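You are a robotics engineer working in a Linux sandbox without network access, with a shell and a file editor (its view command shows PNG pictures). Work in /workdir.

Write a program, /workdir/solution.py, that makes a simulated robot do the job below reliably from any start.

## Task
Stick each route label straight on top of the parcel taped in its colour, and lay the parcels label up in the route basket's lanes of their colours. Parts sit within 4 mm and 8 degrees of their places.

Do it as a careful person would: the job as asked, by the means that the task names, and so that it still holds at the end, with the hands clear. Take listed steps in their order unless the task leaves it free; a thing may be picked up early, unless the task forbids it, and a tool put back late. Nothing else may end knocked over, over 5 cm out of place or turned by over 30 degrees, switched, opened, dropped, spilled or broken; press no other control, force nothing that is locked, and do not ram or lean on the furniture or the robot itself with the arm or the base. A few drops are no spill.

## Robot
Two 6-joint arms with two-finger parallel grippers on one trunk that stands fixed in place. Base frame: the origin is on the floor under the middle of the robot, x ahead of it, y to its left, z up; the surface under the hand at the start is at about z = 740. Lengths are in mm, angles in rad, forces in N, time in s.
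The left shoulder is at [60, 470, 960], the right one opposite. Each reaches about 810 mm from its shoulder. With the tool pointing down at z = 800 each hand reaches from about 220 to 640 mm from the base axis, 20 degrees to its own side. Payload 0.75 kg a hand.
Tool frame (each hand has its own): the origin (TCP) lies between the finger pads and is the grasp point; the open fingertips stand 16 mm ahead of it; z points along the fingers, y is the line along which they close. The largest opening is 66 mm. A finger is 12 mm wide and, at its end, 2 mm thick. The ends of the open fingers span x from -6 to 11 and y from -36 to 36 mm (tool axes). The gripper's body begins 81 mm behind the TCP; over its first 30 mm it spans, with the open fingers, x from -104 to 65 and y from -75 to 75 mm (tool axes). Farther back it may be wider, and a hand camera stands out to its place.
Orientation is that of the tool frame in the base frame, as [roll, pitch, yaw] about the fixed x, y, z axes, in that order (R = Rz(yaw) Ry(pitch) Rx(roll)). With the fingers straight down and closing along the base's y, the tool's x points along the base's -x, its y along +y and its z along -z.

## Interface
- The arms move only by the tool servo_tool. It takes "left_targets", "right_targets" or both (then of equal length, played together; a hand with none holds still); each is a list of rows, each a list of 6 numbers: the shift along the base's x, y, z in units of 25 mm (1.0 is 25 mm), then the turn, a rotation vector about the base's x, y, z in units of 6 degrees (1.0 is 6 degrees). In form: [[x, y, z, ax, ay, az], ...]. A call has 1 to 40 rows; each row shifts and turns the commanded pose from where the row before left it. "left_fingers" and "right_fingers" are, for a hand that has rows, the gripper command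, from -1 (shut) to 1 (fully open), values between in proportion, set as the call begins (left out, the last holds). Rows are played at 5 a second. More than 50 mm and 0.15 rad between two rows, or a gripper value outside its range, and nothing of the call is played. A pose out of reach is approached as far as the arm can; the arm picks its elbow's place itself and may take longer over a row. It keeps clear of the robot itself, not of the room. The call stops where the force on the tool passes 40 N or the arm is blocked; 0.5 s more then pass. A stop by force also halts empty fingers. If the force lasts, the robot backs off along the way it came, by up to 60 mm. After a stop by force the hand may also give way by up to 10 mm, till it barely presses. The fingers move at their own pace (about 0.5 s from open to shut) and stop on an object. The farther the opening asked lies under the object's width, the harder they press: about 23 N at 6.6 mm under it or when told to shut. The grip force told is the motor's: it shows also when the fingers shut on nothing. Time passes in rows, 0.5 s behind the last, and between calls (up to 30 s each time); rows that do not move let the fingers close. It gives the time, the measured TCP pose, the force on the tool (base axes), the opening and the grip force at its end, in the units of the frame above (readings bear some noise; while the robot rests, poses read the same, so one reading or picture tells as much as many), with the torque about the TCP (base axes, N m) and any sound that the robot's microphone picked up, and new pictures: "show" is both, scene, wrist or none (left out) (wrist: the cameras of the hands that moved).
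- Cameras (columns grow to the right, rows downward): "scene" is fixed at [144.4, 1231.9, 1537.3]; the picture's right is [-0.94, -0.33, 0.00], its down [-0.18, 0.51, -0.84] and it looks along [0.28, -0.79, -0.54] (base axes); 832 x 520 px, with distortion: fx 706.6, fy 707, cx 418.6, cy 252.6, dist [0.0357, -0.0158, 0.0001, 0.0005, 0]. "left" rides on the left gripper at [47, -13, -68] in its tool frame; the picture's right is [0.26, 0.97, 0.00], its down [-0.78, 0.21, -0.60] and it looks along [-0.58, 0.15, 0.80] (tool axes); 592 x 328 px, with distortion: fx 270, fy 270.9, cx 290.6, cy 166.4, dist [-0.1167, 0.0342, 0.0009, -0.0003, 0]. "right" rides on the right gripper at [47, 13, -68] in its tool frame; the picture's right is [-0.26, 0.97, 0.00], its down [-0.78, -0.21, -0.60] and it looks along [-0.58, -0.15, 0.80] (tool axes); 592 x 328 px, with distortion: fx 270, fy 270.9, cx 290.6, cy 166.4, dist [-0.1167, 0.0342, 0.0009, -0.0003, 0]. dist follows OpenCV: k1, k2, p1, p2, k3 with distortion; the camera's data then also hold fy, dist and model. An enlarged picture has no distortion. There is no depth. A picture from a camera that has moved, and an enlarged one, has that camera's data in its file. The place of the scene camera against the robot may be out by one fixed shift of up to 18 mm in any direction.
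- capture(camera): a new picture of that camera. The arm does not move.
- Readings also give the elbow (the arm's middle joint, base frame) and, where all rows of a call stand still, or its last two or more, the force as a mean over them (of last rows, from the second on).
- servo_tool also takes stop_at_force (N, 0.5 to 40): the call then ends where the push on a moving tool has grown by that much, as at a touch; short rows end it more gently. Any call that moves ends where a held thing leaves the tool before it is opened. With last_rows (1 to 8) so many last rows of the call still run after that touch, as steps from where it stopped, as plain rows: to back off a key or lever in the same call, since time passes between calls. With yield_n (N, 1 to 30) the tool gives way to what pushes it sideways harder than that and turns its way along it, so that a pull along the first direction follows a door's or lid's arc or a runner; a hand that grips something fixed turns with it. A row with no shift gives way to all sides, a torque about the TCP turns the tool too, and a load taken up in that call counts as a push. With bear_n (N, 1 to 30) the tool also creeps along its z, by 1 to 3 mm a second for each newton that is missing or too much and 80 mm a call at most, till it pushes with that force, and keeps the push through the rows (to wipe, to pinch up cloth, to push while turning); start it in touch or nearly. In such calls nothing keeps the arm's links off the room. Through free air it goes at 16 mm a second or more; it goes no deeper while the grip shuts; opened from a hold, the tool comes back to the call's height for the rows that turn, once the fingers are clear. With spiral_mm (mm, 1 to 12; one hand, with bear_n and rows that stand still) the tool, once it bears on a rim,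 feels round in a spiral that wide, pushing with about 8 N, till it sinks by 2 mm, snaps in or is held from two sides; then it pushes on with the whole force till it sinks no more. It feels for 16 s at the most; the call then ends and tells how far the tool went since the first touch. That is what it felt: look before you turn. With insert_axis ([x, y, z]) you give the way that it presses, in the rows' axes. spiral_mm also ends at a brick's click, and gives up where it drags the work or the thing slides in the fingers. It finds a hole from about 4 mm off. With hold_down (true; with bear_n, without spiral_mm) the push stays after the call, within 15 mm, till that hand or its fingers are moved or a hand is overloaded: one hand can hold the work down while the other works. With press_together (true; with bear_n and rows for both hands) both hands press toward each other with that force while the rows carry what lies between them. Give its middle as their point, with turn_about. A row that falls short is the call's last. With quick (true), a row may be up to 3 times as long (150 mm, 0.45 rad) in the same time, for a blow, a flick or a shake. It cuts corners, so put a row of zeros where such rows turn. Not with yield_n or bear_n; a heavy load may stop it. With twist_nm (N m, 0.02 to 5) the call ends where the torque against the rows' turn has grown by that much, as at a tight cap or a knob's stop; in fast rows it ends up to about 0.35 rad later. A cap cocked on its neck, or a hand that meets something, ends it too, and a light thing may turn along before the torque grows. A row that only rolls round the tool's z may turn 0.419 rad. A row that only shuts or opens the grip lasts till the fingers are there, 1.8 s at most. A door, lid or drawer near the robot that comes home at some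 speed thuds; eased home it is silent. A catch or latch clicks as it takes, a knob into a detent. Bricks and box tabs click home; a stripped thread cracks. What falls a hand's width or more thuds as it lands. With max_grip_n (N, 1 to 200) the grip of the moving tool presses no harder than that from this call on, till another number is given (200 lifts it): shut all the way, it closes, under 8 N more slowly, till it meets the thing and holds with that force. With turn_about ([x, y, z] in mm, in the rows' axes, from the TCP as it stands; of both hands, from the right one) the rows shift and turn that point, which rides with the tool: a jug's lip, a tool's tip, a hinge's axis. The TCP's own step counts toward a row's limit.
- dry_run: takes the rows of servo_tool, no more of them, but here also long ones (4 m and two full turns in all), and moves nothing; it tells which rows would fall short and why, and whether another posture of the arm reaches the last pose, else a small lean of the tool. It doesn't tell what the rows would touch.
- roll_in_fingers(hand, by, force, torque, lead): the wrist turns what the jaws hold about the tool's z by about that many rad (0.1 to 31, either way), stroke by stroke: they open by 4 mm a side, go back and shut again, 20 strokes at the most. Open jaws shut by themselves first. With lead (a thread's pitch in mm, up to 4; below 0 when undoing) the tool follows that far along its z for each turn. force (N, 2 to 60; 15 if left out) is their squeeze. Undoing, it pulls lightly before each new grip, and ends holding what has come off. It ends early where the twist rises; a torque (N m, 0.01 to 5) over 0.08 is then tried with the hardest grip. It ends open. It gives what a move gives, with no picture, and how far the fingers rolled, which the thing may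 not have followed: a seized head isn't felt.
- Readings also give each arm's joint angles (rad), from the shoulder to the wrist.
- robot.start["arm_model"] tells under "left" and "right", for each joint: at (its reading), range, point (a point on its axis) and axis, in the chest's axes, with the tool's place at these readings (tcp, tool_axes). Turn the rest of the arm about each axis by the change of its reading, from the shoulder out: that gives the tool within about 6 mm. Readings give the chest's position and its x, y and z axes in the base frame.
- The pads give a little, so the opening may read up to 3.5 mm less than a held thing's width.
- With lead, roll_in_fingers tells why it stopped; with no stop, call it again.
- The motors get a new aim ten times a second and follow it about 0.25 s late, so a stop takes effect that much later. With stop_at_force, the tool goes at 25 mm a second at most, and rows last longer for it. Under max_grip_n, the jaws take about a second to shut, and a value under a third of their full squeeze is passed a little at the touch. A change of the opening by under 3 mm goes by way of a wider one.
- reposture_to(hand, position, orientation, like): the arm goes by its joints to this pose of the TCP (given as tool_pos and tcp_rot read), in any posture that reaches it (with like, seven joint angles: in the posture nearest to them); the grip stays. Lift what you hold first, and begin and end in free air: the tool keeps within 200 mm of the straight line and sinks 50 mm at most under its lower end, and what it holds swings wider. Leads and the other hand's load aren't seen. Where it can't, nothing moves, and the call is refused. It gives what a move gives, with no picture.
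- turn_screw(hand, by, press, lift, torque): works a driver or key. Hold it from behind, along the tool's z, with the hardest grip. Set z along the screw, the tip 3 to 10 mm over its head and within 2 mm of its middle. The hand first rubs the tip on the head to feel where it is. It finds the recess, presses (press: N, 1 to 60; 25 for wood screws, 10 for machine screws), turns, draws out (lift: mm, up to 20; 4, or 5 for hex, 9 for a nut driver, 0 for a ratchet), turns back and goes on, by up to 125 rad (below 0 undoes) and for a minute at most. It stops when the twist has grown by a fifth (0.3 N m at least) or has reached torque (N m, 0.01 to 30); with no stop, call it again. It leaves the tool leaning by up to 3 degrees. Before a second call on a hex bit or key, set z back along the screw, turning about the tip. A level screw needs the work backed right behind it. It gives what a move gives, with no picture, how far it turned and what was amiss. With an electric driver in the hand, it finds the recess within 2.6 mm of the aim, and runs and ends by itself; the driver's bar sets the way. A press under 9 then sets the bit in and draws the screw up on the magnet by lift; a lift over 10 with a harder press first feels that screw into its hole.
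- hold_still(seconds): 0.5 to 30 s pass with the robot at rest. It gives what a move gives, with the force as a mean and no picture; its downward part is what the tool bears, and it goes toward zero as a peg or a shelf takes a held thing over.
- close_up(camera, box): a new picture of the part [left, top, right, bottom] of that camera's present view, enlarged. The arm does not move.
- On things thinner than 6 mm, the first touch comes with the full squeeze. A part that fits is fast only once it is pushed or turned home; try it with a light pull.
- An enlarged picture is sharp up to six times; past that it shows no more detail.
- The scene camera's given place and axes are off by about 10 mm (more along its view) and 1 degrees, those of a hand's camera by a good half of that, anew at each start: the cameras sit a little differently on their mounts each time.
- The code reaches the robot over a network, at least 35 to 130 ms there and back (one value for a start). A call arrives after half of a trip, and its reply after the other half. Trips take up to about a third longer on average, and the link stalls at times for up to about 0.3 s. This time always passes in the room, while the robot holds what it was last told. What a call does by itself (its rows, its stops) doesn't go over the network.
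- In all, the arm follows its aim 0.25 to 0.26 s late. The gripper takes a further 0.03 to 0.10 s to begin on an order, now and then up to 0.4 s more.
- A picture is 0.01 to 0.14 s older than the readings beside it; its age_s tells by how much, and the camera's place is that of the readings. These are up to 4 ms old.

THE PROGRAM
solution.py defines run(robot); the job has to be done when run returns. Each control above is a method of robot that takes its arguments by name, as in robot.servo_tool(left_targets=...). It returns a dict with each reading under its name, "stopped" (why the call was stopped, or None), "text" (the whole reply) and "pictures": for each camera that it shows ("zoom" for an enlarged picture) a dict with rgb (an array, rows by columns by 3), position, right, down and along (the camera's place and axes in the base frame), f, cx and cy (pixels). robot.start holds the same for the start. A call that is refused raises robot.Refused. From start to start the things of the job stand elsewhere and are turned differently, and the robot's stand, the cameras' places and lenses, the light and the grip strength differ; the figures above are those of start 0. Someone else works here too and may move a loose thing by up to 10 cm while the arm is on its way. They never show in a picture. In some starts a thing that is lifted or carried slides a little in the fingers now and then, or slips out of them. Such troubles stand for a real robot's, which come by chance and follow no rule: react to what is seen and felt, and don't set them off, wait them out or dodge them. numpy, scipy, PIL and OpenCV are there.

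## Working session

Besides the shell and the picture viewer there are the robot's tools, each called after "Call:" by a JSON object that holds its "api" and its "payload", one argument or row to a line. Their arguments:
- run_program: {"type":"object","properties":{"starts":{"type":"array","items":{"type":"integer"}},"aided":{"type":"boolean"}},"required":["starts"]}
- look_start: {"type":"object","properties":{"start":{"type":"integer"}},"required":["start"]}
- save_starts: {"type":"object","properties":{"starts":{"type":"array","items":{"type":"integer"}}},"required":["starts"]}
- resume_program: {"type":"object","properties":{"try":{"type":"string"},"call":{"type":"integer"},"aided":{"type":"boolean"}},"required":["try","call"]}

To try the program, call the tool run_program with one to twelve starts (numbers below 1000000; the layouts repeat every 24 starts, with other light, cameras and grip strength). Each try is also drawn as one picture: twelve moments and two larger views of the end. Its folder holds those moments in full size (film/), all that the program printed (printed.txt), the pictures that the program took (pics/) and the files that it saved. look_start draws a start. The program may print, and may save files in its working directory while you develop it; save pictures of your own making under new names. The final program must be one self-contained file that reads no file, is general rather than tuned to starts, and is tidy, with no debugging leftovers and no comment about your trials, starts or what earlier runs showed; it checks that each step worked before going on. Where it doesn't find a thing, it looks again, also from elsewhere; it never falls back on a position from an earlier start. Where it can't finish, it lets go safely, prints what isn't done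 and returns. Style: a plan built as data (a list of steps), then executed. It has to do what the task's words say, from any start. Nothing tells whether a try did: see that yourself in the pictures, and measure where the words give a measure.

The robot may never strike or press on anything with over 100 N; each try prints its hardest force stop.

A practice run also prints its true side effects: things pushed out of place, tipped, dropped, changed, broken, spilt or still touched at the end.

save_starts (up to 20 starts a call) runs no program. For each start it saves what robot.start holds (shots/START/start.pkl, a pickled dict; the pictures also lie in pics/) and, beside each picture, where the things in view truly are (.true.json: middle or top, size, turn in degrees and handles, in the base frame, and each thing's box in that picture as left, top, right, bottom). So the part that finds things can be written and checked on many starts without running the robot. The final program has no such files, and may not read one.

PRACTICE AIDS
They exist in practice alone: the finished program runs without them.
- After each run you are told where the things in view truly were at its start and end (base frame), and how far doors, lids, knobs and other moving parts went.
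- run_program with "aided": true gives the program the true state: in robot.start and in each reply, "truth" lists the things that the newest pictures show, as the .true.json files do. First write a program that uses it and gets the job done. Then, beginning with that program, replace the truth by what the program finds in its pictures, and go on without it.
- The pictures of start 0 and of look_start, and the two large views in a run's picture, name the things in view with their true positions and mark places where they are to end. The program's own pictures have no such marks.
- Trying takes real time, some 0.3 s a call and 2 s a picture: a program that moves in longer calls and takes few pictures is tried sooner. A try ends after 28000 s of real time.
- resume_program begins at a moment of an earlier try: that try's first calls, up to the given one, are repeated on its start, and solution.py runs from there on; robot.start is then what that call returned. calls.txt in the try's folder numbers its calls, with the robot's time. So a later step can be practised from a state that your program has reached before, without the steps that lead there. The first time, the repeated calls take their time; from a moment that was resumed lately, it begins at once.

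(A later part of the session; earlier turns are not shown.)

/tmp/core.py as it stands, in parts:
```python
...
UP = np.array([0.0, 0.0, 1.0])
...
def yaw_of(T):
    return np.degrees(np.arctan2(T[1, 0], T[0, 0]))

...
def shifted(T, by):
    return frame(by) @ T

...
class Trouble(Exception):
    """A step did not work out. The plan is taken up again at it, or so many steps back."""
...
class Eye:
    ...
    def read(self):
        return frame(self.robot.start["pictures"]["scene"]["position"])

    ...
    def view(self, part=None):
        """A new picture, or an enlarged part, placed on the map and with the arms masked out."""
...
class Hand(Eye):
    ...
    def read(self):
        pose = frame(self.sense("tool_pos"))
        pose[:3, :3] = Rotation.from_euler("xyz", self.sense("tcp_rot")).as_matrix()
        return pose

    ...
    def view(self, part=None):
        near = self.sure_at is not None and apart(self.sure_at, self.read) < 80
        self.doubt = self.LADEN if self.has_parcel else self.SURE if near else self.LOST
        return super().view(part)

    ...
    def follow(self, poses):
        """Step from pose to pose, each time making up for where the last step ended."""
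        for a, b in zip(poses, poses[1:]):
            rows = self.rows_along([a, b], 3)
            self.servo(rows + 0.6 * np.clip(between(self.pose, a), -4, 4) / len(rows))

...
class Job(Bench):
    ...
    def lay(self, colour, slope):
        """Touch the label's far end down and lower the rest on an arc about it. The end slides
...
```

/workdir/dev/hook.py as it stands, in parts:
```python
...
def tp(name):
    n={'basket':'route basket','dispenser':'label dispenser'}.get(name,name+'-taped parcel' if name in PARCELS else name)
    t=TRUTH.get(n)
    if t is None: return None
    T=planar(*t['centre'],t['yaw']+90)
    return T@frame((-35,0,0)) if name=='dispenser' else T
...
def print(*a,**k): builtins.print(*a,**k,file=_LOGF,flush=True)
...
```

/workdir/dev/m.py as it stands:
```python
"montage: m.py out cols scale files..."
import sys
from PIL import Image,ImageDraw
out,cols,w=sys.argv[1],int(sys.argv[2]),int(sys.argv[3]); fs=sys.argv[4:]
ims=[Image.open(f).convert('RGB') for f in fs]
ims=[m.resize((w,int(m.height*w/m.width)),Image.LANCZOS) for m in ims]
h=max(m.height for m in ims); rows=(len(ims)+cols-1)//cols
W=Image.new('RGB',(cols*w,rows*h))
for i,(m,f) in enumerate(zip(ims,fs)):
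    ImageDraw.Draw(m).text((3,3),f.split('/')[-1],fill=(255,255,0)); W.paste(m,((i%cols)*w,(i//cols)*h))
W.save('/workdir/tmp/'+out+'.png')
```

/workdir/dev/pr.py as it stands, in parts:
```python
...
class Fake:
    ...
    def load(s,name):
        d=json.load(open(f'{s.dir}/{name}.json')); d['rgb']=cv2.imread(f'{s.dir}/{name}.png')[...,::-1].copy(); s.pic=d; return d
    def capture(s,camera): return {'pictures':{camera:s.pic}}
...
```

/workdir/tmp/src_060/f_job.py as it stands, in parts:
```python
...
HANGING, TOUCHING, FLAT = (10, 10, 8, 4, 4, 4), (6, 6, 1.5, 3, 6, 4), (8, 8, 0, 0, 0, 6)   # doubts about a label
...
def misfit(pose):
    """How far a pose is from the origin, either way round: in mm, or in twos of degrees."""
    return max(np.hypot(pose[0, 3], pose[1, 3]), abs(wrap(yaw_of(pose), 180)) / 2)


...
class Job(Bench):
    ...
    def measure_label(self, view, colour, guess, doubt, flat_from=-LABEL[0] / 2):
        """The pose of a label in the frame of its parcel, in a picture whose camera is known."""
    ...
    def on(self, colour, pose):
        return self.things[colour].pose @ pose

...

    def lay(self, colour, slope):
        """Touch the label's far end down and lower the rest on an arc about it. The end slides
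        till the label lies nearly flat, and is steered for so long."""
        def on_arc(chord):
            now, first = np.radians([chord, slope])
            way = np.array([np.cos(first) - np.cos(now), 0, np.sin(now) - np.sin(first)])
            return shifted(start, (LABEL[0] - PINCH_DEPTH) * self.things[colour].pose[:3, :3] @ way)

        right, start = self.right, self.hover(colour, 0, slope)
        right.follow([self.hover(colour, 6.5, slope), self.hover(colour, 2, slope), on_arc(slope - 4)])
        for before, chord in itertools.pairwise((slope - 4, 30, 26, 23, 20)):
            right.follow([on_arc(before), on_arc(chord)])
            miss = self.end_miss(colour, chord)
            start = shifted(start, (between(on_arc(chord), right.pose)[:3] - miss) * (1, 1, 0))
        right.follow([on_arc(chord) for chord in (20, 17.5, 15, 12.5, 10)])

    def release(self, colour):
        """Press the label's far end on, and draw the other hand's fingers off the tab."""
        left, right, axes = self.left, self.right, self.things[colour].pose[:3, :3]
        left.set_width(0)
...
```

```bash
cd /workdir && time OMP_NUM_THREADS=1 python3 dev/lay.py 046_ 052_ 060_ 061_ 045_; python3 - <<'E'
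import pickle,numpy as np
R=pickle.load(open('/workdir/tmp/lay.pkl','rb')); A=np.array([r[4] for r in R]); np.set_printoptions(precision=2,suppress=True)
print(len(A)); print('mean',np.nanmean(A,0)); print('sd',np.nanstd(A,0))
d=A[:,4]-A[:,3]; print('last stretch',np.nanmean(d,0),np.nanstd(d,0)); print(np.sort(np.abs(d[:,1]))[-15:])
ok=~np.isnan(A).any((1,2)); X=np.c_[A[ok,:4,1],A[ok,3,2],np.ones(ok.sum())]; c,res,*_=np.linalg.lstsq(X,A[ok,4,1],rcond=None); print(c,np.sqrt(res/ok.sum()))
X=np.c_[A[ok,:4,0],np.ones(ok.sum())]; c,res,*_=np.linalg.lstsq(X,A[ok,4,0],rcond=None); print(c,np.sqrt(res/ok.sum()))
E
```

```text
146 609 ora 2  1.5 -0.4 -0.1 | -0.0 -0.1 -0.1 | -0.1  2.1  0.6 | -0.6  0.6  0.4 |  0.8 -2.0  0.5
164 97 yel 3 -0.3 -1.9  0.0 | -2.0 -1.0 -0.7 | -0.9 -1.9 -0.0 | -0.7 -2.9 -0.1 | -0.3 -2.2 -0.3
188 310 yel 3  0.2 -1.3 -0.3 | -1.7 -1.9 -0.3 | -2.5 -2.0 -0.6 | -2.8 -1.9 -0.5 | -1.8 -1.2 -0.7
260 364 yel 2 -1.0 -1.1 -0.1 | -0.4 -2.0  0.1 | -1.7 -2.1 -0.6 | -2.4 -2.9 -0.6 | -1.4 -2.2 -0.9
171 314 ora 2  1.1 -1.5 -0.1 | -0.2 -1.1 -0.0 | -0.9 -0.2  0.2 | -0.9  0.5  0.1 | -1.0  4.6  0.7
173 458 ora 3 -0.8  1.8  0.3 | -0.8  2.1  0.4 | -1.7  0.9  0.6 | -1.7  0.7  0.6 | -2.2  0.2  0.4
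174 58 red 2  0.4 -1.0 -0.1 | -1.2 -0.7  0.1 | -0.7 -0.1  0.3 | -1.2  0.9  0.5 | -2.6  1.2 -0.2
119 74 yel 2  0.2 -1.0 -0.1 |  0.2  0.9  0.0 | -1.6  0.9 -0.1 | -1.5  3.3  0.3 | -1.2  2.4  0.8
136 433 ora 2  1.7 -4.1 -0.1 |  0.3 -0.8 -0.7 | -0.0 -0.6 -0.5 | -0.9  1.1  0.1 |  0.9 -2.0  0.0
140
mean [[ 0.35 -0.49  0.02]
 [-0.59 -0.23  0.01]
 [-0.93 -0.12  0.03]
 [-1.13 -0.1   0.05]
 [-0.2  -0.12 -0.1 ]]
sd [[0.83 1.45 0.31]
 [0.61 1.   0.34]
 [0.59 0.9  0.35]
 [0.59 0.9  0.33]
 [0.65 0.96 0.52]]
last stretch [ 0.93 -0.02 -0.15] [0.66 0.95 0.49]
[1.44 1.46 1.53 1.56 1.6  1.73 1.83 1.9  1.93 1.97 2.35 2.55 2.55 3.13
 4.16]
[ 0.11  0.05 -0.12  0.59 -0.33  0.01] [0.83]
[ 0.13  0.14 -0.2   0.57  0.29] [0.56]
real	1m54.290s
user	2m24.746s
sys	0m3.555s
```

```bash
cd /workdir && cat > solution.py <<'E'
import numpy as np
def run(robot):
    def tell(tag):
        r=robot.capture(camera='left'); T={t['name']:t for t in r.get('truth') or []}
        p,l=T.get('orange-taped parcel'),T.get('orange route label')
        print(tag,'tool',r.get('right_tool_pos'),'parcel',p and (p['centre'],p['yaw']),'label',l and (l['centre'],l['yaw']))
        return p,l
    def go(d,n=2):
        r=robot.servo_tool(right_targets=[[*(np.array(d)/25/n),0,0,0]]*n); print('  ',r['right_tool_pos'],r['right_wrist_force'])
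    p,l=tell('start')
    a=np.radians(p['yaw']+90); ex=np.array([np.cos(a),np.sin(a),0]); ex*=np.sign(ex[0]); ey=np.cross((0,0,1),ex); print(ex)
    for k in range(4): go(-2*ey); tell('side')
    for k in range(4): go(2.5*np.array([0,0,1])+0.8*ex); tell('up')
    for k in range(3): go(2*ey); tell('side back')
E
```

```text
(no output)
```

Call:
{"api": "resume_program", "payload": {
  "try": "061_start171",
  "call": 332,
  "aided": true
}}

```text
start 171: the program ran to its end; ended at 468 s after 23 calls; force stops 0; side effects: orange label is still touched; picture: runs/062_start171/film.png
truly, at the start (base frame, mm): route basket middle [527.0, 320.0, 787.0], turned -82.0 degrees; red-taped parcel middle [344.0, 17.0, 765.0], turned -123.0 degrees; red route label middle [469.0, -34.0, 815.0], turned -87.0 degrees; yellow-taped parcel middle [336.0, 549.0, 761.0], turned 6.0 degrees; yellow route label middle [477.0, -217.0, 815.0], turned -87.0 degrees; green-taped parcel middle [367.0, -155.0, 768.0], turned -17.0 degrees; green route label middle [466.0, 27.0, 815.0], turned -87.0 degrees; purple-taped parcel middle [361.0, 333.0, 763.0], turned -168.0 degrees; purple route label middle [474.0, -156.0, 815.0], turned -87.0 degrees; orange-taped parcel middle [353.0, 196.0, 766.0], turned -150.0 degrees; orange route label middle [472.0, -95.0, 815.0], turned -87.0 degrees; label dispenser middle [507.0, -94.0, 777.0], turned -87.0 degrees; leaflet middle [771.0, 263.0, 873.0], turned -94.0 degrees
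truly, at the end (base frame, mm): route basket middle [527.0, 320.0, 787.0], turned -82.0 degrees; red-taped parcel middle [506.0, 467.0, 769.0], turned 98.0 degrees; red route label middle [504.0, 468.0, 794.0], turned -81.0 degrees; yellow-taped parcel middle [516.0, 393.0, 765.0], turned -82.0 degrees; yellow route label middle [516.0, 393.0, 786.0], turned -83.0 degrees; green-taped parcel middle [367.0, -155.0, 768.0], turned -17.0 degrees; green route label middle [467.0, 27.0, 815.0], turned -87.0 degrees; purple-taped parcel middle [361.0, 333.0, 763.0], turned -168.0 degrees; orange-taped parcel middle [380.0, 136.0, 766.0], turned 120.0 degrees; orange route label middle [385.0, 139.0, 803.0], turned -58.0 degrees; label dispenser middle [507.0, -94.0, 777.0], turned -87.0 degrees; leaflet middle [771.0, 263.0, 873.0], turned -94.0 degrees
truly, parts that move: brown folding box inner wall turns from 90 (shut) to 0 (open) degrees: -0 at the start, -0 to -0 on the way, -0 at the end; brown folding box wall top turns from 90 (shut) to 0 (open) degrees: -0 at the start, -0 to -0 on the way, -0 at the end; brown folding box front wall turns from 90 (shut) to 0 (open) degrees: -0 at the start, -0 to -0 on the way, -0 at the end
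start tool None parcel ([379.0, 139.0, 766.0], 120.0) label ([384.0, 141.0, 802.0], -58.0)
[ 0.8660254  0.5       -0.       ]
   [355.1, 110.6, 812.0] [0.2, 2.3, 3.1]
side tool None parcel ([379.0, 139.0, 767.0], 120.0) label ([384.0, 141.0, 801.0], -58.0)
   [355.2, 110.5, 811.7] [2.2, 7.4, 3.0]
side tool None parcel ([379.0, 139.0, 766.0], 121.0) label ([384.0, 142.0, 801.0], -58.0)
   [355.1, 110.0, 811.7] [1.6, 8.6, 3.3]
side tool None parcel ([379.0, 139.0, 766.0], 121.0) label ([383.0, 141.0, 801.0], -58.0)
   [355.1, 109.0, 811.9] [3.3, 10.2, 1.9]
side tool None parcel ([379.0, 138.0, 766.0], 121.0) label ([383.0, 140.0, 801.0], -57.0)
   [355.0, 108.8, 812.0] [1.6, 7.0, 0.8]
up tool None parcel ([379.0, 138.0, 766.0], 121.0) label ([383.0, 140.0, 801.0], -57.0)
   [354.5, 108.1, 812.3] [0.1, 3.0, 0.4]
up tool None parcel ([378.0, 137.0, 766.0], 121.0) label ([383.0, 139.0, 801.0], -58.0)
   [354.4, 107.8, 812.4] [1.6, 4.3, -0.9]
up tool None parcel ([378.0, 136.0, 766.0], 121.0) label ([383.0, 139.0, 801.0], -58.0)
   [354.4, 107.4, 812.3] [0.4, 2.2, -0.6]
up tool None parcel ([378.0, 136.0, 766.0], 121.0) label ([383.0, 138.0, 801.0], -58.0)
   [354.6, 106.8, 812.5] [-1.7, -3.0, -0.5]
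side back tool None parcel ([378.0, 135.0, 766.0], 121.0) label ([383.0, 138.0, 801.0], -58.0)
   [355.1, 107.0, 814.2] [-2.7, -7.4, 1.2]
side back tool None parcel ([379.0, 135.0, 767.0], 120.0) label ([384.0, 138.0, 802.0], -58.0)
   [355.9, 108.1, 816.0] [-3.8, -8.3, 2.4]
side back tool None parcel ([380.0, 136.0, 766.0], 120.0) label ([384.0, 139.0, 803.0], -58.0)
```

```bash
cd /workdir && cp tmp/solution_060.py solution.py
```

```text
(no output)
```

```bash
cd /workdir && grep -n "LABEL =\|PARCELS =\|TOLERANCE\|BAND" src/a_geom.py | head; sed -n '/^PARCELS/,+2p' src/a_geom.py; cat > solution.py <<'E'
import numpy as np
def run(robot):
    def tell(tag):
        r=robot.capture(camera='left'); T={t['name']:t for t in r.get('truth') or []}
        p,l=T.get('orange-taped parcel'),T.get('orange route label')
        print(tag,'parcel',p and (p['centre'],p['yaw']),'label',l and (l['centre'],l['yaw']))
        return p,l
    def go(d,n=3):
        r=robot.servo_tool(right_targets=[[*(np.array(d)/25/n),0,0,0]]*n); print('  ',r['right_tool_pos'],r['right_wrist_force'],end=' ')
    p,l=tell('start')
    a=np.radians(p['yaw']+90); ex=np.array([np.cos(a),np.sin(a),0]); ex*=np.sign(ex[0]); up=np.array([0,0,1.])
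    go(9*up); tell('up')
    for a,b in zip(range(10,50,8),range(18,58,8)):
        a,b=np.radians([a,b]); go(64*((np.cos(a)-np.cos(b))*ex+(np.sin(b)-np.sin(a))*up)); tell('arc')
    for k in range(2): go(8*up); tell('up')
E
```

```text
22:TOLERANCE = 4.0
23:PARCELS = {  # length, width, height; listed in the order of the leaflet
27:LABEL = (78.0, 46.0)
28:BAND = (18.8, 37.0, 21.0)   # a label's colour band: from x, to x, half width
29:BAND_MIDDLE = (BAND[0] + BAND[1]) / 2
PARCELS = {  # length, width, height; listed in the order of the leaflet
    "red": (108, 56, 50), "yellow": (104, 54, 42), "green": (110, 57, 56),
    "purple": (106, 55, 46), "orange": (102, 56, 53)}
```

Call:
{"api": "resume_program", "payload": {
  "try": "061_start171",
  "call": 332,
  "aided": true
}}

```text
start 171: the program ran to its end; ended at 466 s after 17 calls; force stops 0; side effects: orange label is still touched; picture: runs/063_start171/film.png
truly, at the start (base frame, mm): route basket middle [527.0, 320.0, 787.0], turned -82.0 degrees; red-taped parcel middle [344.0, 17.0, 765.0], turned -123.0 degrees; red route label middle [469.0, -34.0, 815.0], turned -87.0 degrees; yellow-taped parcel middle [336.0, 549.0, 761.0], turned 6.0 degrees; yellow route label middle [477.0, -217.0, 815.0], turned -87.0 degrees; green-taped parcel middle [367.0, -155.0, 768.0], turned -17.0 degrees; green route label middle [466.0, 27.0, 815.0], turned -87.0 degrees; purple-taped parcel middle [361.0, 333.0, 763.0], turned -168.0 degrees; purple route label middle [474.0, -156.0, 815.0], turned -87.0 degrees; orange-taped parcel middle [353.0, 196.0, 766.0], turned -150.0 degrees; orange route label middle [472.0, -95.0, 815.0], turned -87.0 degrees; label dispenser middle [507.0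, -94.0, 777.0], turned -87.0 degrees; leaflet middle [771.0, 263.0, 873.0], turned -94.0 degrees
truly, at the end (base frame, mm): route basket middle [527.0, 320.0, 787.0], turned -82.0 degrees; red-taped parcel middle [506.0, 467.0, 769.0], turned 98.0 degrees; red route label middle [504.0, 468.0, 794.0], turned -81.0 degrees; yellow-taped parcel middle [516.0, 393.0, 765.0], turned -82.0 degrees; yellow route label middle [516.0, 393.0, 786.0], turned -83.0 degrees; green-taped parcel middle [367.0, -155.0, 768.0], turned -17.0 degrees; green route label middle [467.0, 27.0, 815.0], turned -87.0 degrees; purple-taped parcel middle [361.0, 333.0, 763.0], turned -168.0 degrees; orange-taped parcel middle [378.0, 137.0, 766.0], turned 121.0 degrees; orange route label middle [392.0, 145.0, 820.0], turned -58.0 degrees; label dispenser middle [507.0, -94.0, 777.0], turned -87.0 degrees; leaflet middle [771.0, 263.0, 873.0], turned -94.0 degrees
start parcel ([379.0, 139.0, 766.0], 120.0) label ([384.0, 141.0, 802.0], -58.0)
   [354.7, 110.0, 812.0] [2.0, 4.8, -0.5] up parcel ([379.0, 138.0, 766.0], 121.0) label ([383.0, 141.0, 801.0], -58.0)
   [353.9, 108.6, 812.3] [-0.4, 0.8, -2.9] arc parcel ([378.0, 136.0, 766.0], 120.0) label ([383.0, 139.0, 801.0], -58.0)
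   [354.2, 109.6, 815.5] [-0.9, -1.5, -3.8] arc parcel ([377.0, 135.0, 768.0], 120.0) label ([383.0, 140.0, 804.0], -58.0)
   [357.2, 112.8, 822.3] [-0.3, 0.2, -3.9] arc parcel ([378.0, 136.0, 766.0], 120.0) label ([385.0, 142.0, 807.0], -58.0)
   [362.0, 115.8, 830.7] [-0.6, -1.0, -3.4] arc parcel ([378.0, 137.0, 766.0], 121.0) label ([390.0, 145.0, 811.0], -58.0)
   [368.4, 120.4, 842.8] [-1.9, -3.8, -2.4] arc parcel ([378.0, 137.0, 766.0], 121.0) label ([393.0, 147.0, 817.0], -58.0)
   [368.6, 119.6, 843.4] [0.2, 1.2, -4.9] up parcel ([378.0, 137.0, 766.0], 121.0) label ([393.0, 146.0, 817.0], -58.0)
   [368.6, 119.5, 849.3] [-0.4, 0.8, -4.0] up parcel ([378.0, 137.0, 766.0], 121.0) label ([392.0, 145.0, 820.0], -58.0)
```

```bash
cd /workdir && cp tmp/solution_060.py solution.py; d=$(ls -d runs/*_start171 | tail -1); python3 dev/m.py peel 3 592 $(ls $d/pics/*_left.png | tail -9)
```

```text
(no output)
```

View /workdir/tmp/peel.png

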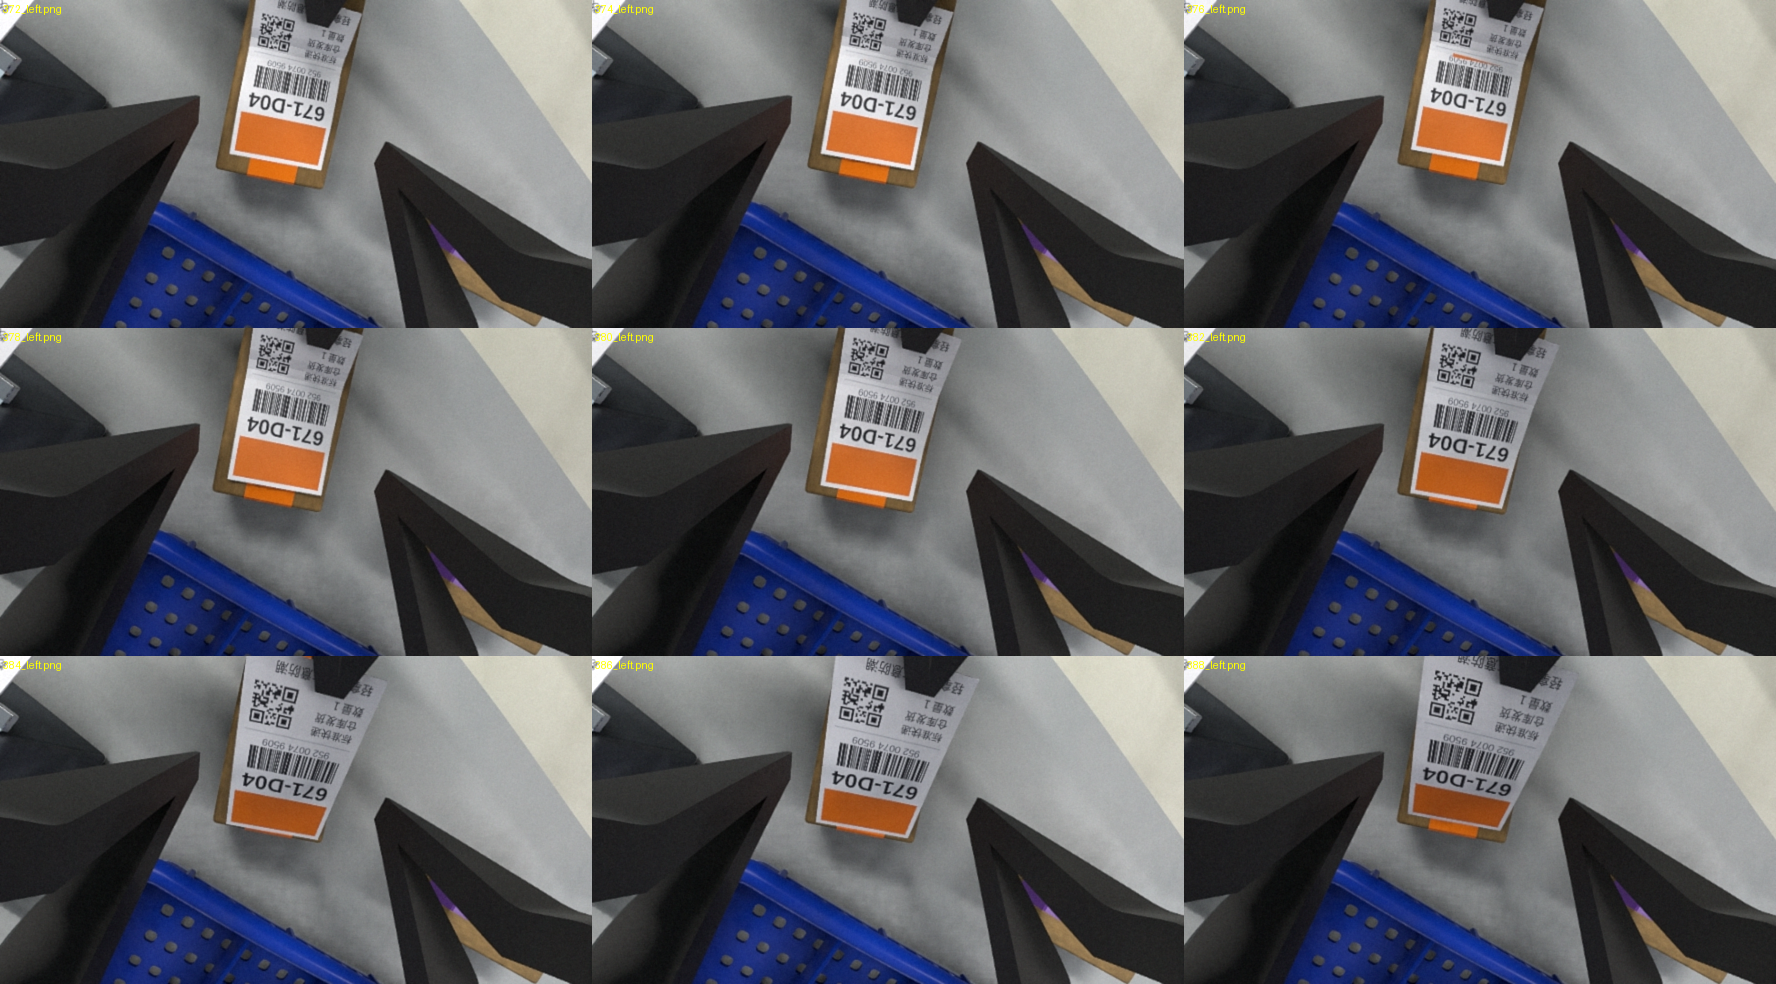

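```bash
cd /workdir && python3 - <<'E'
p='src/f_job.py'; s=open(p).read()
s=s.replace('''    def lay(self, colour, slope):
        """Touch the label's far end down and lower the rest on an arc about it. The end slides
        till the label lies nearly flat, and is steered for so long."""
''','''    def may_stay(self, colour):
        """Whether a label lies well enough to be pressed on. Each further go allows more slack."""
        self.failed[colour] += 1
        if self.failed[colour] > 3:
            return True
        try:
            place = self.measure_label(self.left.view(), colour, np.eye(4), FLAT, 0)
        except Trouble:
            return False
        return misfit(place) < 2.2 + 0.4 * self.failed[colour]

    def lay(self, colour, slope):
        """Touch the label's far end down and lower the rest on an arc about it. The end slides
        till the label lies nearly flat, and is steered for so long. Unpressed, it peels off again."""
''')
s=s.replace('''        right.follow([on_arc(chord) for chord in (20, 17.5, 15, 12.5, 10)])
''','''        right.follow([on_arc(chord) for chord in (20, 17.5, 15, 12.5, 10)])
        if not self.may_stay(colour):
            right.follow([*map(on_arc, np.linspace(10, slope, 8)), shifted(start, UP * 7), shifted(start, UP * 14)])
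            raise Trouble(f"the {colour} label does not come to lie on the middle")
''')
open(p,'w').write(s)
E
sed -n 60,140p dev/hook.py; cat > dev/x6.py <<'E'
_ms=Job.may_stay
def ms(self,c):
    first=self.failed[c]==0
    try:
        pl=self.measure_label(self.left.view(),c,np.eye(4),FLAT,0); m='%.1f,%.1f,%.1f'%(pl[0,3],pl[1,3],yaw_of(pl))
    except Trouble as e: m=str(e)
    r=_ms(self,c); print('MAYSTAY',c,m,r,'forced' if first else '', self.things[c].at, tp(c) is not None and tp(c)[:3,3])
    return r and not first
Job.may_stay=ms
E
cat dev/x5.py >> dev/x6.py; dev/b.sh x6
```

```text
    print(' map-truth',' '.join(out))
_ml=Job.measure_label; _mk=make_label; LAST=[None]
def make_label(*a,**k): LAST.append(_mk(*a,**k)); return LAST[-1]
def ml(self,view,colour,*a):
    LAST.clear()
    if view is not self.last_view: NPIC[0]+=1; print(f' L{NPIC[0]} c{self.robot.n}',end='')
    try:
        p=_ml(self,view,colour,*a); t=self.things[colour]; print(f'   label on parcel {p[:2,3]} {yaw_of(p):.1f} m{LAST[0].found}/{LAST[0].sought} p{t.found}/{t.sought}',end=' '); return p
    finally:
        if LAST: cv2.imwrite(f'L{NPIC[0]:03d}_label.jpg',draw(view,[LAST[0],self.things[colour]])[...,::-1])
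        print('true',rel_label(colour))
Job.measure_label=ml
def rel_label(c):
    a,b=tp(c),tp(c+' route label')
    if a is None or b is None: return None
    p=inverse(a)@b
    if abs(yaw_of(p))>90: p=planar(0,0,0,180)@p
    return np.r_[p[:2,3],p[2,3]-PARCELS[c][2]/2,yaw_of(p)]
def rel_lane(c):
    a,b=tp('basket'),tp(c)
    if a is None or b is None: return None
    p=inverse(a)@b; return np.r_[p[0,3],p[1,3]-lane_offset(c),b[2,3]-TABLE-PARCELS[c][2]/2,yaw_of(p)]
import builtins,sys
_LOGF=open('log.txt','w')
def print(*a,**k): builtins.print(*a,**k,file=_LOGF,flush=True)
def say(*a): print(*a); builtins.print(*a)

def traced(name):
    f=getattr(Job,name)
    def g(self,*a):
        print('==',name,*a,'t',self.reading['time'],'c',self.robot.n,'wall',round(time.time()-T0))
        try: r=f(self,*a)
        except Exception as e: print('!!',name,*a,repr(e),'' if isinstance(e,(Trouble,self.robot.Refused)) else traceback.format_exc()); TROUBLES.append(f'{name} {a} L{NPIC[0]}: {e}'[:150]); raise
        if name=='file': print('RESULT',a[0],'label',rel_label(a[0]),'lane',rel_lane(a[0]),'own',between(self.lane(a[0]),self.things[a[0]].pose)[:2]@self.lane(a[0])[:2,:2])
        if name=='survey': report(self)
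        if name=='order': print(r)
        return r
    g.__name__=name; g.__doc__=f.__doc__; setattr(Job,name,g)
T0=time.time(); TROUBLES=[]
for _n in ('survey','order','fetch','stroke','make_room','peel','stick','smooth','file','recover','inspect','let_go','retire'):
    if hasattr(Job,_n): traced(_n)
_servo=Hand.servo
def servo_(self,rows,**k):
    r=_servo(self,rows,**k)
    for l in self.bench.reading['text'].replace('; ','\n').split('\n'):
        if 'out of reach' in l: print('   [short]',self.robot.n,l[:260]); break
    return r
Hand.servo=servo_
_follow=Hand.follow
def follow_(self,poses): _follow(self,poses); print('      follow',between(poses[-1],self.pose))
Hand.follow=follow_
_em=Job.end_miss
def em_(self,c,chord): r=_em(self,c,chord); print('      end_miss',chord,r@self.things[c].pose[:3,:3]); return r
Job.end_miss=em_
_settle=Hand.settle
def settle_(self,g,w):
    a=between(g,self.pose); n=self.robot.n; _settle(self,g,w); print('      settle',w,a[[0,1,2,5]],'->',between(g,self.pose)[[0,1,2,5]],self.robot.n-n,'F',self.sense('wrist_force'))
Hand.settle=settle_
_reach=Hand.reach
def reach_(self,*p,**k):
    try: _reach(self,*p,**k)
    except Trouble: print('      HELD',between(self.pose,p[-1]),self.joints.tolist(),self.bench.reading['text'][:700]); raise
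Hand.reach=reach_
_st=Hand.steer
def st_(self,q):
    n=self.robot.n; q0=self.joints.tolist()
    try: _st(self,q)
    finally: print('      [steer]',self.name,n,self.robot.n,q0,q.round(2).tolist(),(self.joints-q).round(2).tolist())
Hand.steer=st_
2049 lines
```

Call:
{"api": "run_program", "payload": {
  "starts": [171,164,174,179],
  "aided": true
}}

```text
start 171: the program ran to its end; ended at 1160 s after 901 calls; force stops 0; side effects: none; picture: runs/064_start171/film.png
truly, at the start (base frame, mm): route basket middle [527.0, 320.0, 787.0], turned -82.0 degrees; red-taped parcel middle [344.0, 17.0, 765.0], turned -123.0 degrees; red route label middle [469.0, -34.0, 815.0], turned -87.0 degrees; yellow-taped parcel middle [336.0, 549.0, 761.0], turned 6.0 degrees; yellow route label middle [477.0, -217.0, 815.0], turned -87.0 degrees; green-taped parcel middle [367.0, -155.0, 768.0], turned -17.0 degrees; green route label middle [466.0, 27.0, 815.0], turned -87.0 degrees; purple-taped parcel middle [361.0, 333.0, 763.0], turned -168.0 degrees; purple route label middle [474.0, -156.0, 815.0], turned -87.0 degrees; orange-taped parcel middle [353.0, 196.0, 766.0], turned -150.0 degrees; orange route label middle [472.0, -95.0, 815.0], turned -87.0 degrees; label dispenser middle [507.0, -94.0, 777.0], turned -87.0 degrees; leaflet middle [771.0, 263.0, 873.0], turned -94.0 degrees
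truly, at the end (base frame, mm): route basket middle [527.0, 320.0, 787.0], turned -82.0 degrees; red-taped parcel middle [508.0, 467.0, 769.0], turned 98.0 degrees; red route label middle [508.0, 467.0, 794.0], turned -82.0 degrees; yellow-taped parcel middle [518.0, 394.0, 765.0], turned 98.0 degrees; yellow route label middle [518.0, 394.0, 786.0], turned 98.0 degrees; green-taped parcel middle [527.0, 320.0, 772.0], turned -83.0 degrees; green route label middle [526.0, 319.0, 800.0], turned -82.0 degrees; purple-taped parcel middle [535.0, 246.0, 767.0], turned 97.0 degrees; purple route label middle [535.0, 246.0, 790.0], turned -82.0 degrees; orange-taped parcel middle [546.0, 174.0, 770.0], turned 97.0 degrees; orange route label middle [546.0, 173.0, 797.0], turned -82.0 degrees; leaflet middle [771.0, 263.0, 873.0], turned -94.0 degrees; label dispenser middle [508.0, -93.0, 777.0], turned -88.0 degrees; track roller middle [525.0, -535.0, 762.0], turned 90.0 degrees; track roller middle [525.0, -578.0, 762.0], turned 90.0 degrees; plaster box middle [505.0, 680.0, 751.0], turned 5.0 degrees
truly, parts that move: brown folding box inner wall turns from 90 (shut) to 0 (open) degrees: -0 at the start, -0 to -0 on the way, -0 at the end; brown folding box wall top turns from 90 (shut) to 0 (open) degrees: -0 at the start, -0 to -0 on the way, -0 at the end; brown folding box front wall turns from 90 (shut) to 0 (open) degrees: -0 at the start, -0 to -0 on the way, -0 at the end; brown folding box left front ear turns from 90 (shut) to 0 (open) degrees: -0 at the start, -0 to -0 on the way, -0 at the end
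stick ('yellow',) L26: the yellow label does not come to lie on the middle
stick ('red',) L73: the red label does not come to lie on the middle
stick ('orange',) L121: the orange label does not come to lie on the middle
stick ('purple',) L168: the purple label does not come to lie on the middle
stick ('green',) L215: the green label does not come to lie on the middle
wall 2412 red L0,0,-0 P2,0,0 yel L-0,-0,0 P1,1,0 gre L-1,-1,1 P0,0,-1 pur L-0,-0,1 P-2,-0,-1 ora L-0,-1,1 P-2,1,-1

start 164: the program ran to its end; ended at 1161 s after 911 calls; force stops 0; side effects: none; picture: runs/064_start164/film.png
truly, at the start (base frame, mm): route basket middle [557.0, 294.0, 787.0], turned -95.0 degrees; red-taped parcel middle [328.0, 131.0, 765.0], turned -79.0 degrees; red route label middle [398.0, -52.0, 815.0], turned -84.0 degrees; yellow-taped parcel middle [359.0, 487.0, 761.0], turned 156.0 degrees; yellow route label middle [415.0, -234.0, 815.0], turned -84.0 degrees; green-taped parcel middle [314.0, 17.0, 768.0], turned 178.0 degrees; green route label middle [392.0, 9.0, 815.0], turned -84.0 degrees; purple-taped parcel middle [349.0, 226.0, 763.0], turned -104.0 degrees; purple route label middle [409.0, -173.0, 815.0], turned -84.0 degrees; orange-taped parcel middle [345.0, 360.0, 766.0], turned -100.0 degrees; orange route label middle [404.0, -112.0, 815.0], turned -84.0 degrees; label dispenser middle [438.0, -109.0, 777.0], turned -84.0 degrees; track roller middle [525.0, -535.0, 762.0], turned 90.0 degrees
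truly, at the end (base frame, mm): route basket middle [557.0, 294.0, 787.0], turned -95.0 degrees; red-taped parcel middle [570.0, 441.0, 769.0], turned -95.0 degrees; red route label middle [570.0, 440.0, 794.0], turned -96.0 degrees; yellow-taped parcel middle [565.0, 366.0, 765.0], turned 85.0 degrees; yellow route label middle [565.0, 365.0, 786.0], turned -96.0 degrees; green-taped parcel middle [556.0, 293.0, 772.0], turned 85.0 degrees; green route label middle [557.0, 292.0, 800.0], turned -96.0 degrees; purple-taped parcel middle [550.0, 220.0, 767.0], turned 85.0 degrees; purple route label middle [550.0, 220.0, 790.0], turned -95.0 degrees; orange-taped parcel middle [543.0, 147.0, 770.0], turned -95.0 degrees; orange route label middle [542.0, 145.0, 797.0], turned -96.0 degrees; leaflet middle [794.0, 100.0, 873.0], turned -92.0 degrees; label dispenser middle [441.0, -108.0, 777.0], turned -85.0 degrees; track roller middle [525.0, -535.0, 762.0], turned 90.0 degrees; track roller middle [525.0, -578.0, 762.0], turned 90.0 degrees; brake roller middle [525.0, -615.0, 762.0], turned 90.0 degrees
truly, parts that move: brown folding box left front ear turns from 90 (shut) to 0 (open) degrees: -0 at the start, -0 to -0 on the way, -0 at the end; brown folding box left side turns from 90 (shut) to 0 (open) degrees: -0 at the start, -0 to -0 on the way, -0 at the end; brown folding box inner wall turns from 90 (shut) to 0 (open) degrees: -0 at the start, -0 to -0 on the way, -0 at the end; brown folding box wall top turns from 90 (shut) to 0 (open) degrees: -0 at the start, -0 to -0 on the way, -0 at the end
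stick ('green',) L20: the green label does not come to lie on the middle
stick ('red',) L68: the red label does not come to lie on the middle
stick ('yellow',) L117: the yellow label does not come to lie on the middle
file ('yellow',) L137: the yellow parcel slipped out
stick ('purple',) L170: the purple label does not come to lie on the middle
wall 2483 red L0,-1,-1 P0,-0,0 yel L0,-1,-1 P2,-2,0 gre L1,-1,-1 P-1,-1,0 pur L0,-0,-0 P-1,-0,0 ora L-1,-2,-1 P-1,0,0

start 174: the program ran to its end; ended at 2291 s after 1365 calls; force stops 0; side effects: yellow label is still touched; picture: runs/064_start174/film.png
truly, at the start (base frame, mm): route basket middle [506.0, 315.0, 787.0], turned -94.0 degrees; red-taped parcel middle [340.0, 108.0, 765.0], turned -167.0 degrees; red route label middle [540.0, -55.0, 815.0], turned -107.0 degrees; yellow-taped parcel middle [332.0, 514.0, 761.0], turned -164.0 degrees; yellow route label middle [486.0, -230.0, 815.0], turned -107.0 degrees; green-taped parcel middle [386.0, -28.0, 768.0], turned -32.0 degrees; green route label middle [558.0, 3.0, 815.0], turned -107.0 degrees; purple-taped parcel middle [317.0, 234.0, 763.0], turned -120.0 degrees; purple route label middle [504.0, -172.0, 815.0], turned -107.0 degrees; orange-taped parcel middle [324.0, 378.0, 766.0], turned 71.0 degrees; orange route label middle [522.0, -114.0, 815.0], turned -107.0 degrees; label dispenser middle [556.0, -124.0, 777.0], turned -107.0 degrees
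truly, at the end (base frame, mm): route basket middle [506.0, 315.0, 787.0], turned -94.0 degrees; red-taped parcel middle [515.0, 462.0, 769.0], turned 87.0 degrees; red route label middle [515.0, 462.0, 794.0], turned -93.0 degrees; yellow-taped parcel middle [356.0, -294.0, 919.0], turned 86.0 degrees; yellow route label middle [359.0, -298.0, 965.0], turned -94.0 degrees; green-taped parcel middle [386.0, -28.0, 768.0], turned -32.0 degrees; green route label middle [559.0, 3.0, 815.0], turned -107.0 degrees; purple-taped parcel middle [502.0, 241.0, 767.0], turned 86.0 degrees; purple route label middle [502.0, 241.0, 790.0], turned -94.0 degrees; orange-taped parcel middle [324.0, 378.0, 766.0], turned 71.0 degrees; orange route label middle [523.0, -114.0, 815.0], turned -107.0 degrees; leaflet middle [781.0, 264.0, 873.0], turned -89.0 degrees; label dispenser middle [556.0, -124.0, 777.0], turned -107.0 degrees; track roller middle [525.0, -535.0, 762.0], turned 90.0 degrees; track roller middle [525.0, -578.0, 762.0], turned 90.0 degrees; brake roller middle [525.0, -615.0, 762.0], turned 90.0 degrees
truly, parts that move: brown folding box inner wall turns from 90 (shut) to 0 (open) degrees: -0 at the start, -0 to -0 on the way, -0 at the end; brown folding box wall top turns from 90 (shut) to 0 (open) degrees: -0 at the start, -0 to -0 on the way, -0 at the end; brown folding box left front ear turns from 90 (shut) to 0 (open) degrees: -0 at the start, -0 to -0 on the way, -0 at the end
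stick ('red',) L26: the red label does not come to lie on the middle
stick ('purple',) L76: the purple label does not come to lie on the middle
stick ('purple',) L78: the purple has been moved
stick ('purple',) L99: the purple label does not come to lie on the middle
stick ('yellow',) L146: the yellow label does not come to lie on the middle
wall 5439 red L0,-0,-0 P-1,-1,1 yel L3,-4,0 gre pur L0,-0,0 P1,-0,0 ora

start 179: the program ran to its end; ended at 1570 s after 1227 calls; force stops 0; side effects: none; picture: runs/064_start179/film.png
truly, at the start (base frame, mm): route basket middle [573.0, 210.0, 787.0], turned 92.0 degrees; red-taped parcel middle [387.0, -98.0, 765.0], turned 92.0 degrees; red route label middle [567.0, -123.0, 815.0], turned -73.0 degrees; yellow-taped parcel middle [362.0, 463.0, 761.0], turned -41.0 degrees; yellow route label middle [620.0, -298.0, 815.0], turned -73.0 degrees; green-taped parcel middle [393.0, 28.0, 768.0], turned 84.0 degrees; green route label middle [550.0, -65.0, 815.0], turned -73.0 degrees; purple-taped parcel middle [404.0, 190.0, 763.0], turned -90.0 degrees; purple route label middle [602.0, -240.0, 815.0], turned -73.0 degrees; orange-taped parcel middle [356.0, 284.0, 766.0], turned -74.0 degrees; orange route label middle [585.0, -181.0, 815.0], turned -73.0 degrees; label dispenser middle [618.0, -171.0, 777.0], turned -73.0 degrees; track roller middle [575.0, -585.0, 762.0], turned 90.0 degrees
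truly, at the end (base frame, mm): route basket middle [571.0, 210.0, 787.0], turned 91.0 degrees; red-taped parcel middle [574.0, 60.0, 769.0], turned 91.0 degrees; red route label middle [574.0, 61.0, 794.0], turned 91.0 degrees; yellow-taped parcel middle [574.0, 136.0, 765.0], turned 90.0 degrees; yellow route label middle [574.0, 137.0, 786.0], turned 90.0 degrees; green-taped parcel middle [571.0, 211.0, 772.0], turned 91.0 degrees; green route label middle [571.0, 211.0, 800.0], turned 90.0 degrees; purple-taped parcel middle [367.0, -193.0, 763.0], turned 106.0 degrees; purple route label middle [603.0, -240.0, 815.0], turned -73.0 degrees; orange-taped parcel middle [570.0, 357.0, 770.0], turned 91.0 degrees; orange route label middle [570.0, 357.0, 797.0], turned 90.0 degrees; label dispenser middle [620.0, -171.0, 777.0], turned -74.0 degrees; leaflet middle [851.0, 85.0, 873.0], turned -86.0 degrees; track roller middle [575.0, -585.0, 762.0], turned 90.0 degrees
truly, parts that move: brown folding box inner wall turns from 90 (shut) to 0 (open) degrees: -0 at the start, -0 to -0 on the way, -0 at the end; brown folding box wall top turns from 90 (shut) to 0 (open) degrees: -0 at the start, -0 to -0 on the way, -0 at the end; brown folding box left front ear turns from 90 (shut) to 0 (open) degrees: -0 at the start, -0 to -0 on the way, -0 at the end
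stick ('purple',) L27: the purple label does not come to lie on the middle
stick ('purple',) L29: the right camera does not see the purple where it was
stroke ('purple',) L36: the purple has been moved
fetch ('purple',) L36: the purple has been moved
stick ('purple',) L36: the purple has been moved
wall 3405 red L-0,-1,-0 P-0,2,0 yel L0,-1,0 P-2,0,-1 gre L0,0,-1 P-0,-1,0 pur ora L0,0,-1 P-2,1,0
```

```bash
cd /workdir && cp tmp/solution_060.py solution.py; for d in $(ls -d runs/064_*); do echo $d; grep -i "MAYSTAY\|trouble\|stop\]\|Error" $d/printed.txt | cut -c1-170; done
```

```text
runs/064_start164
runs/064_start171
runs/064_start174
runs/064_start179
```

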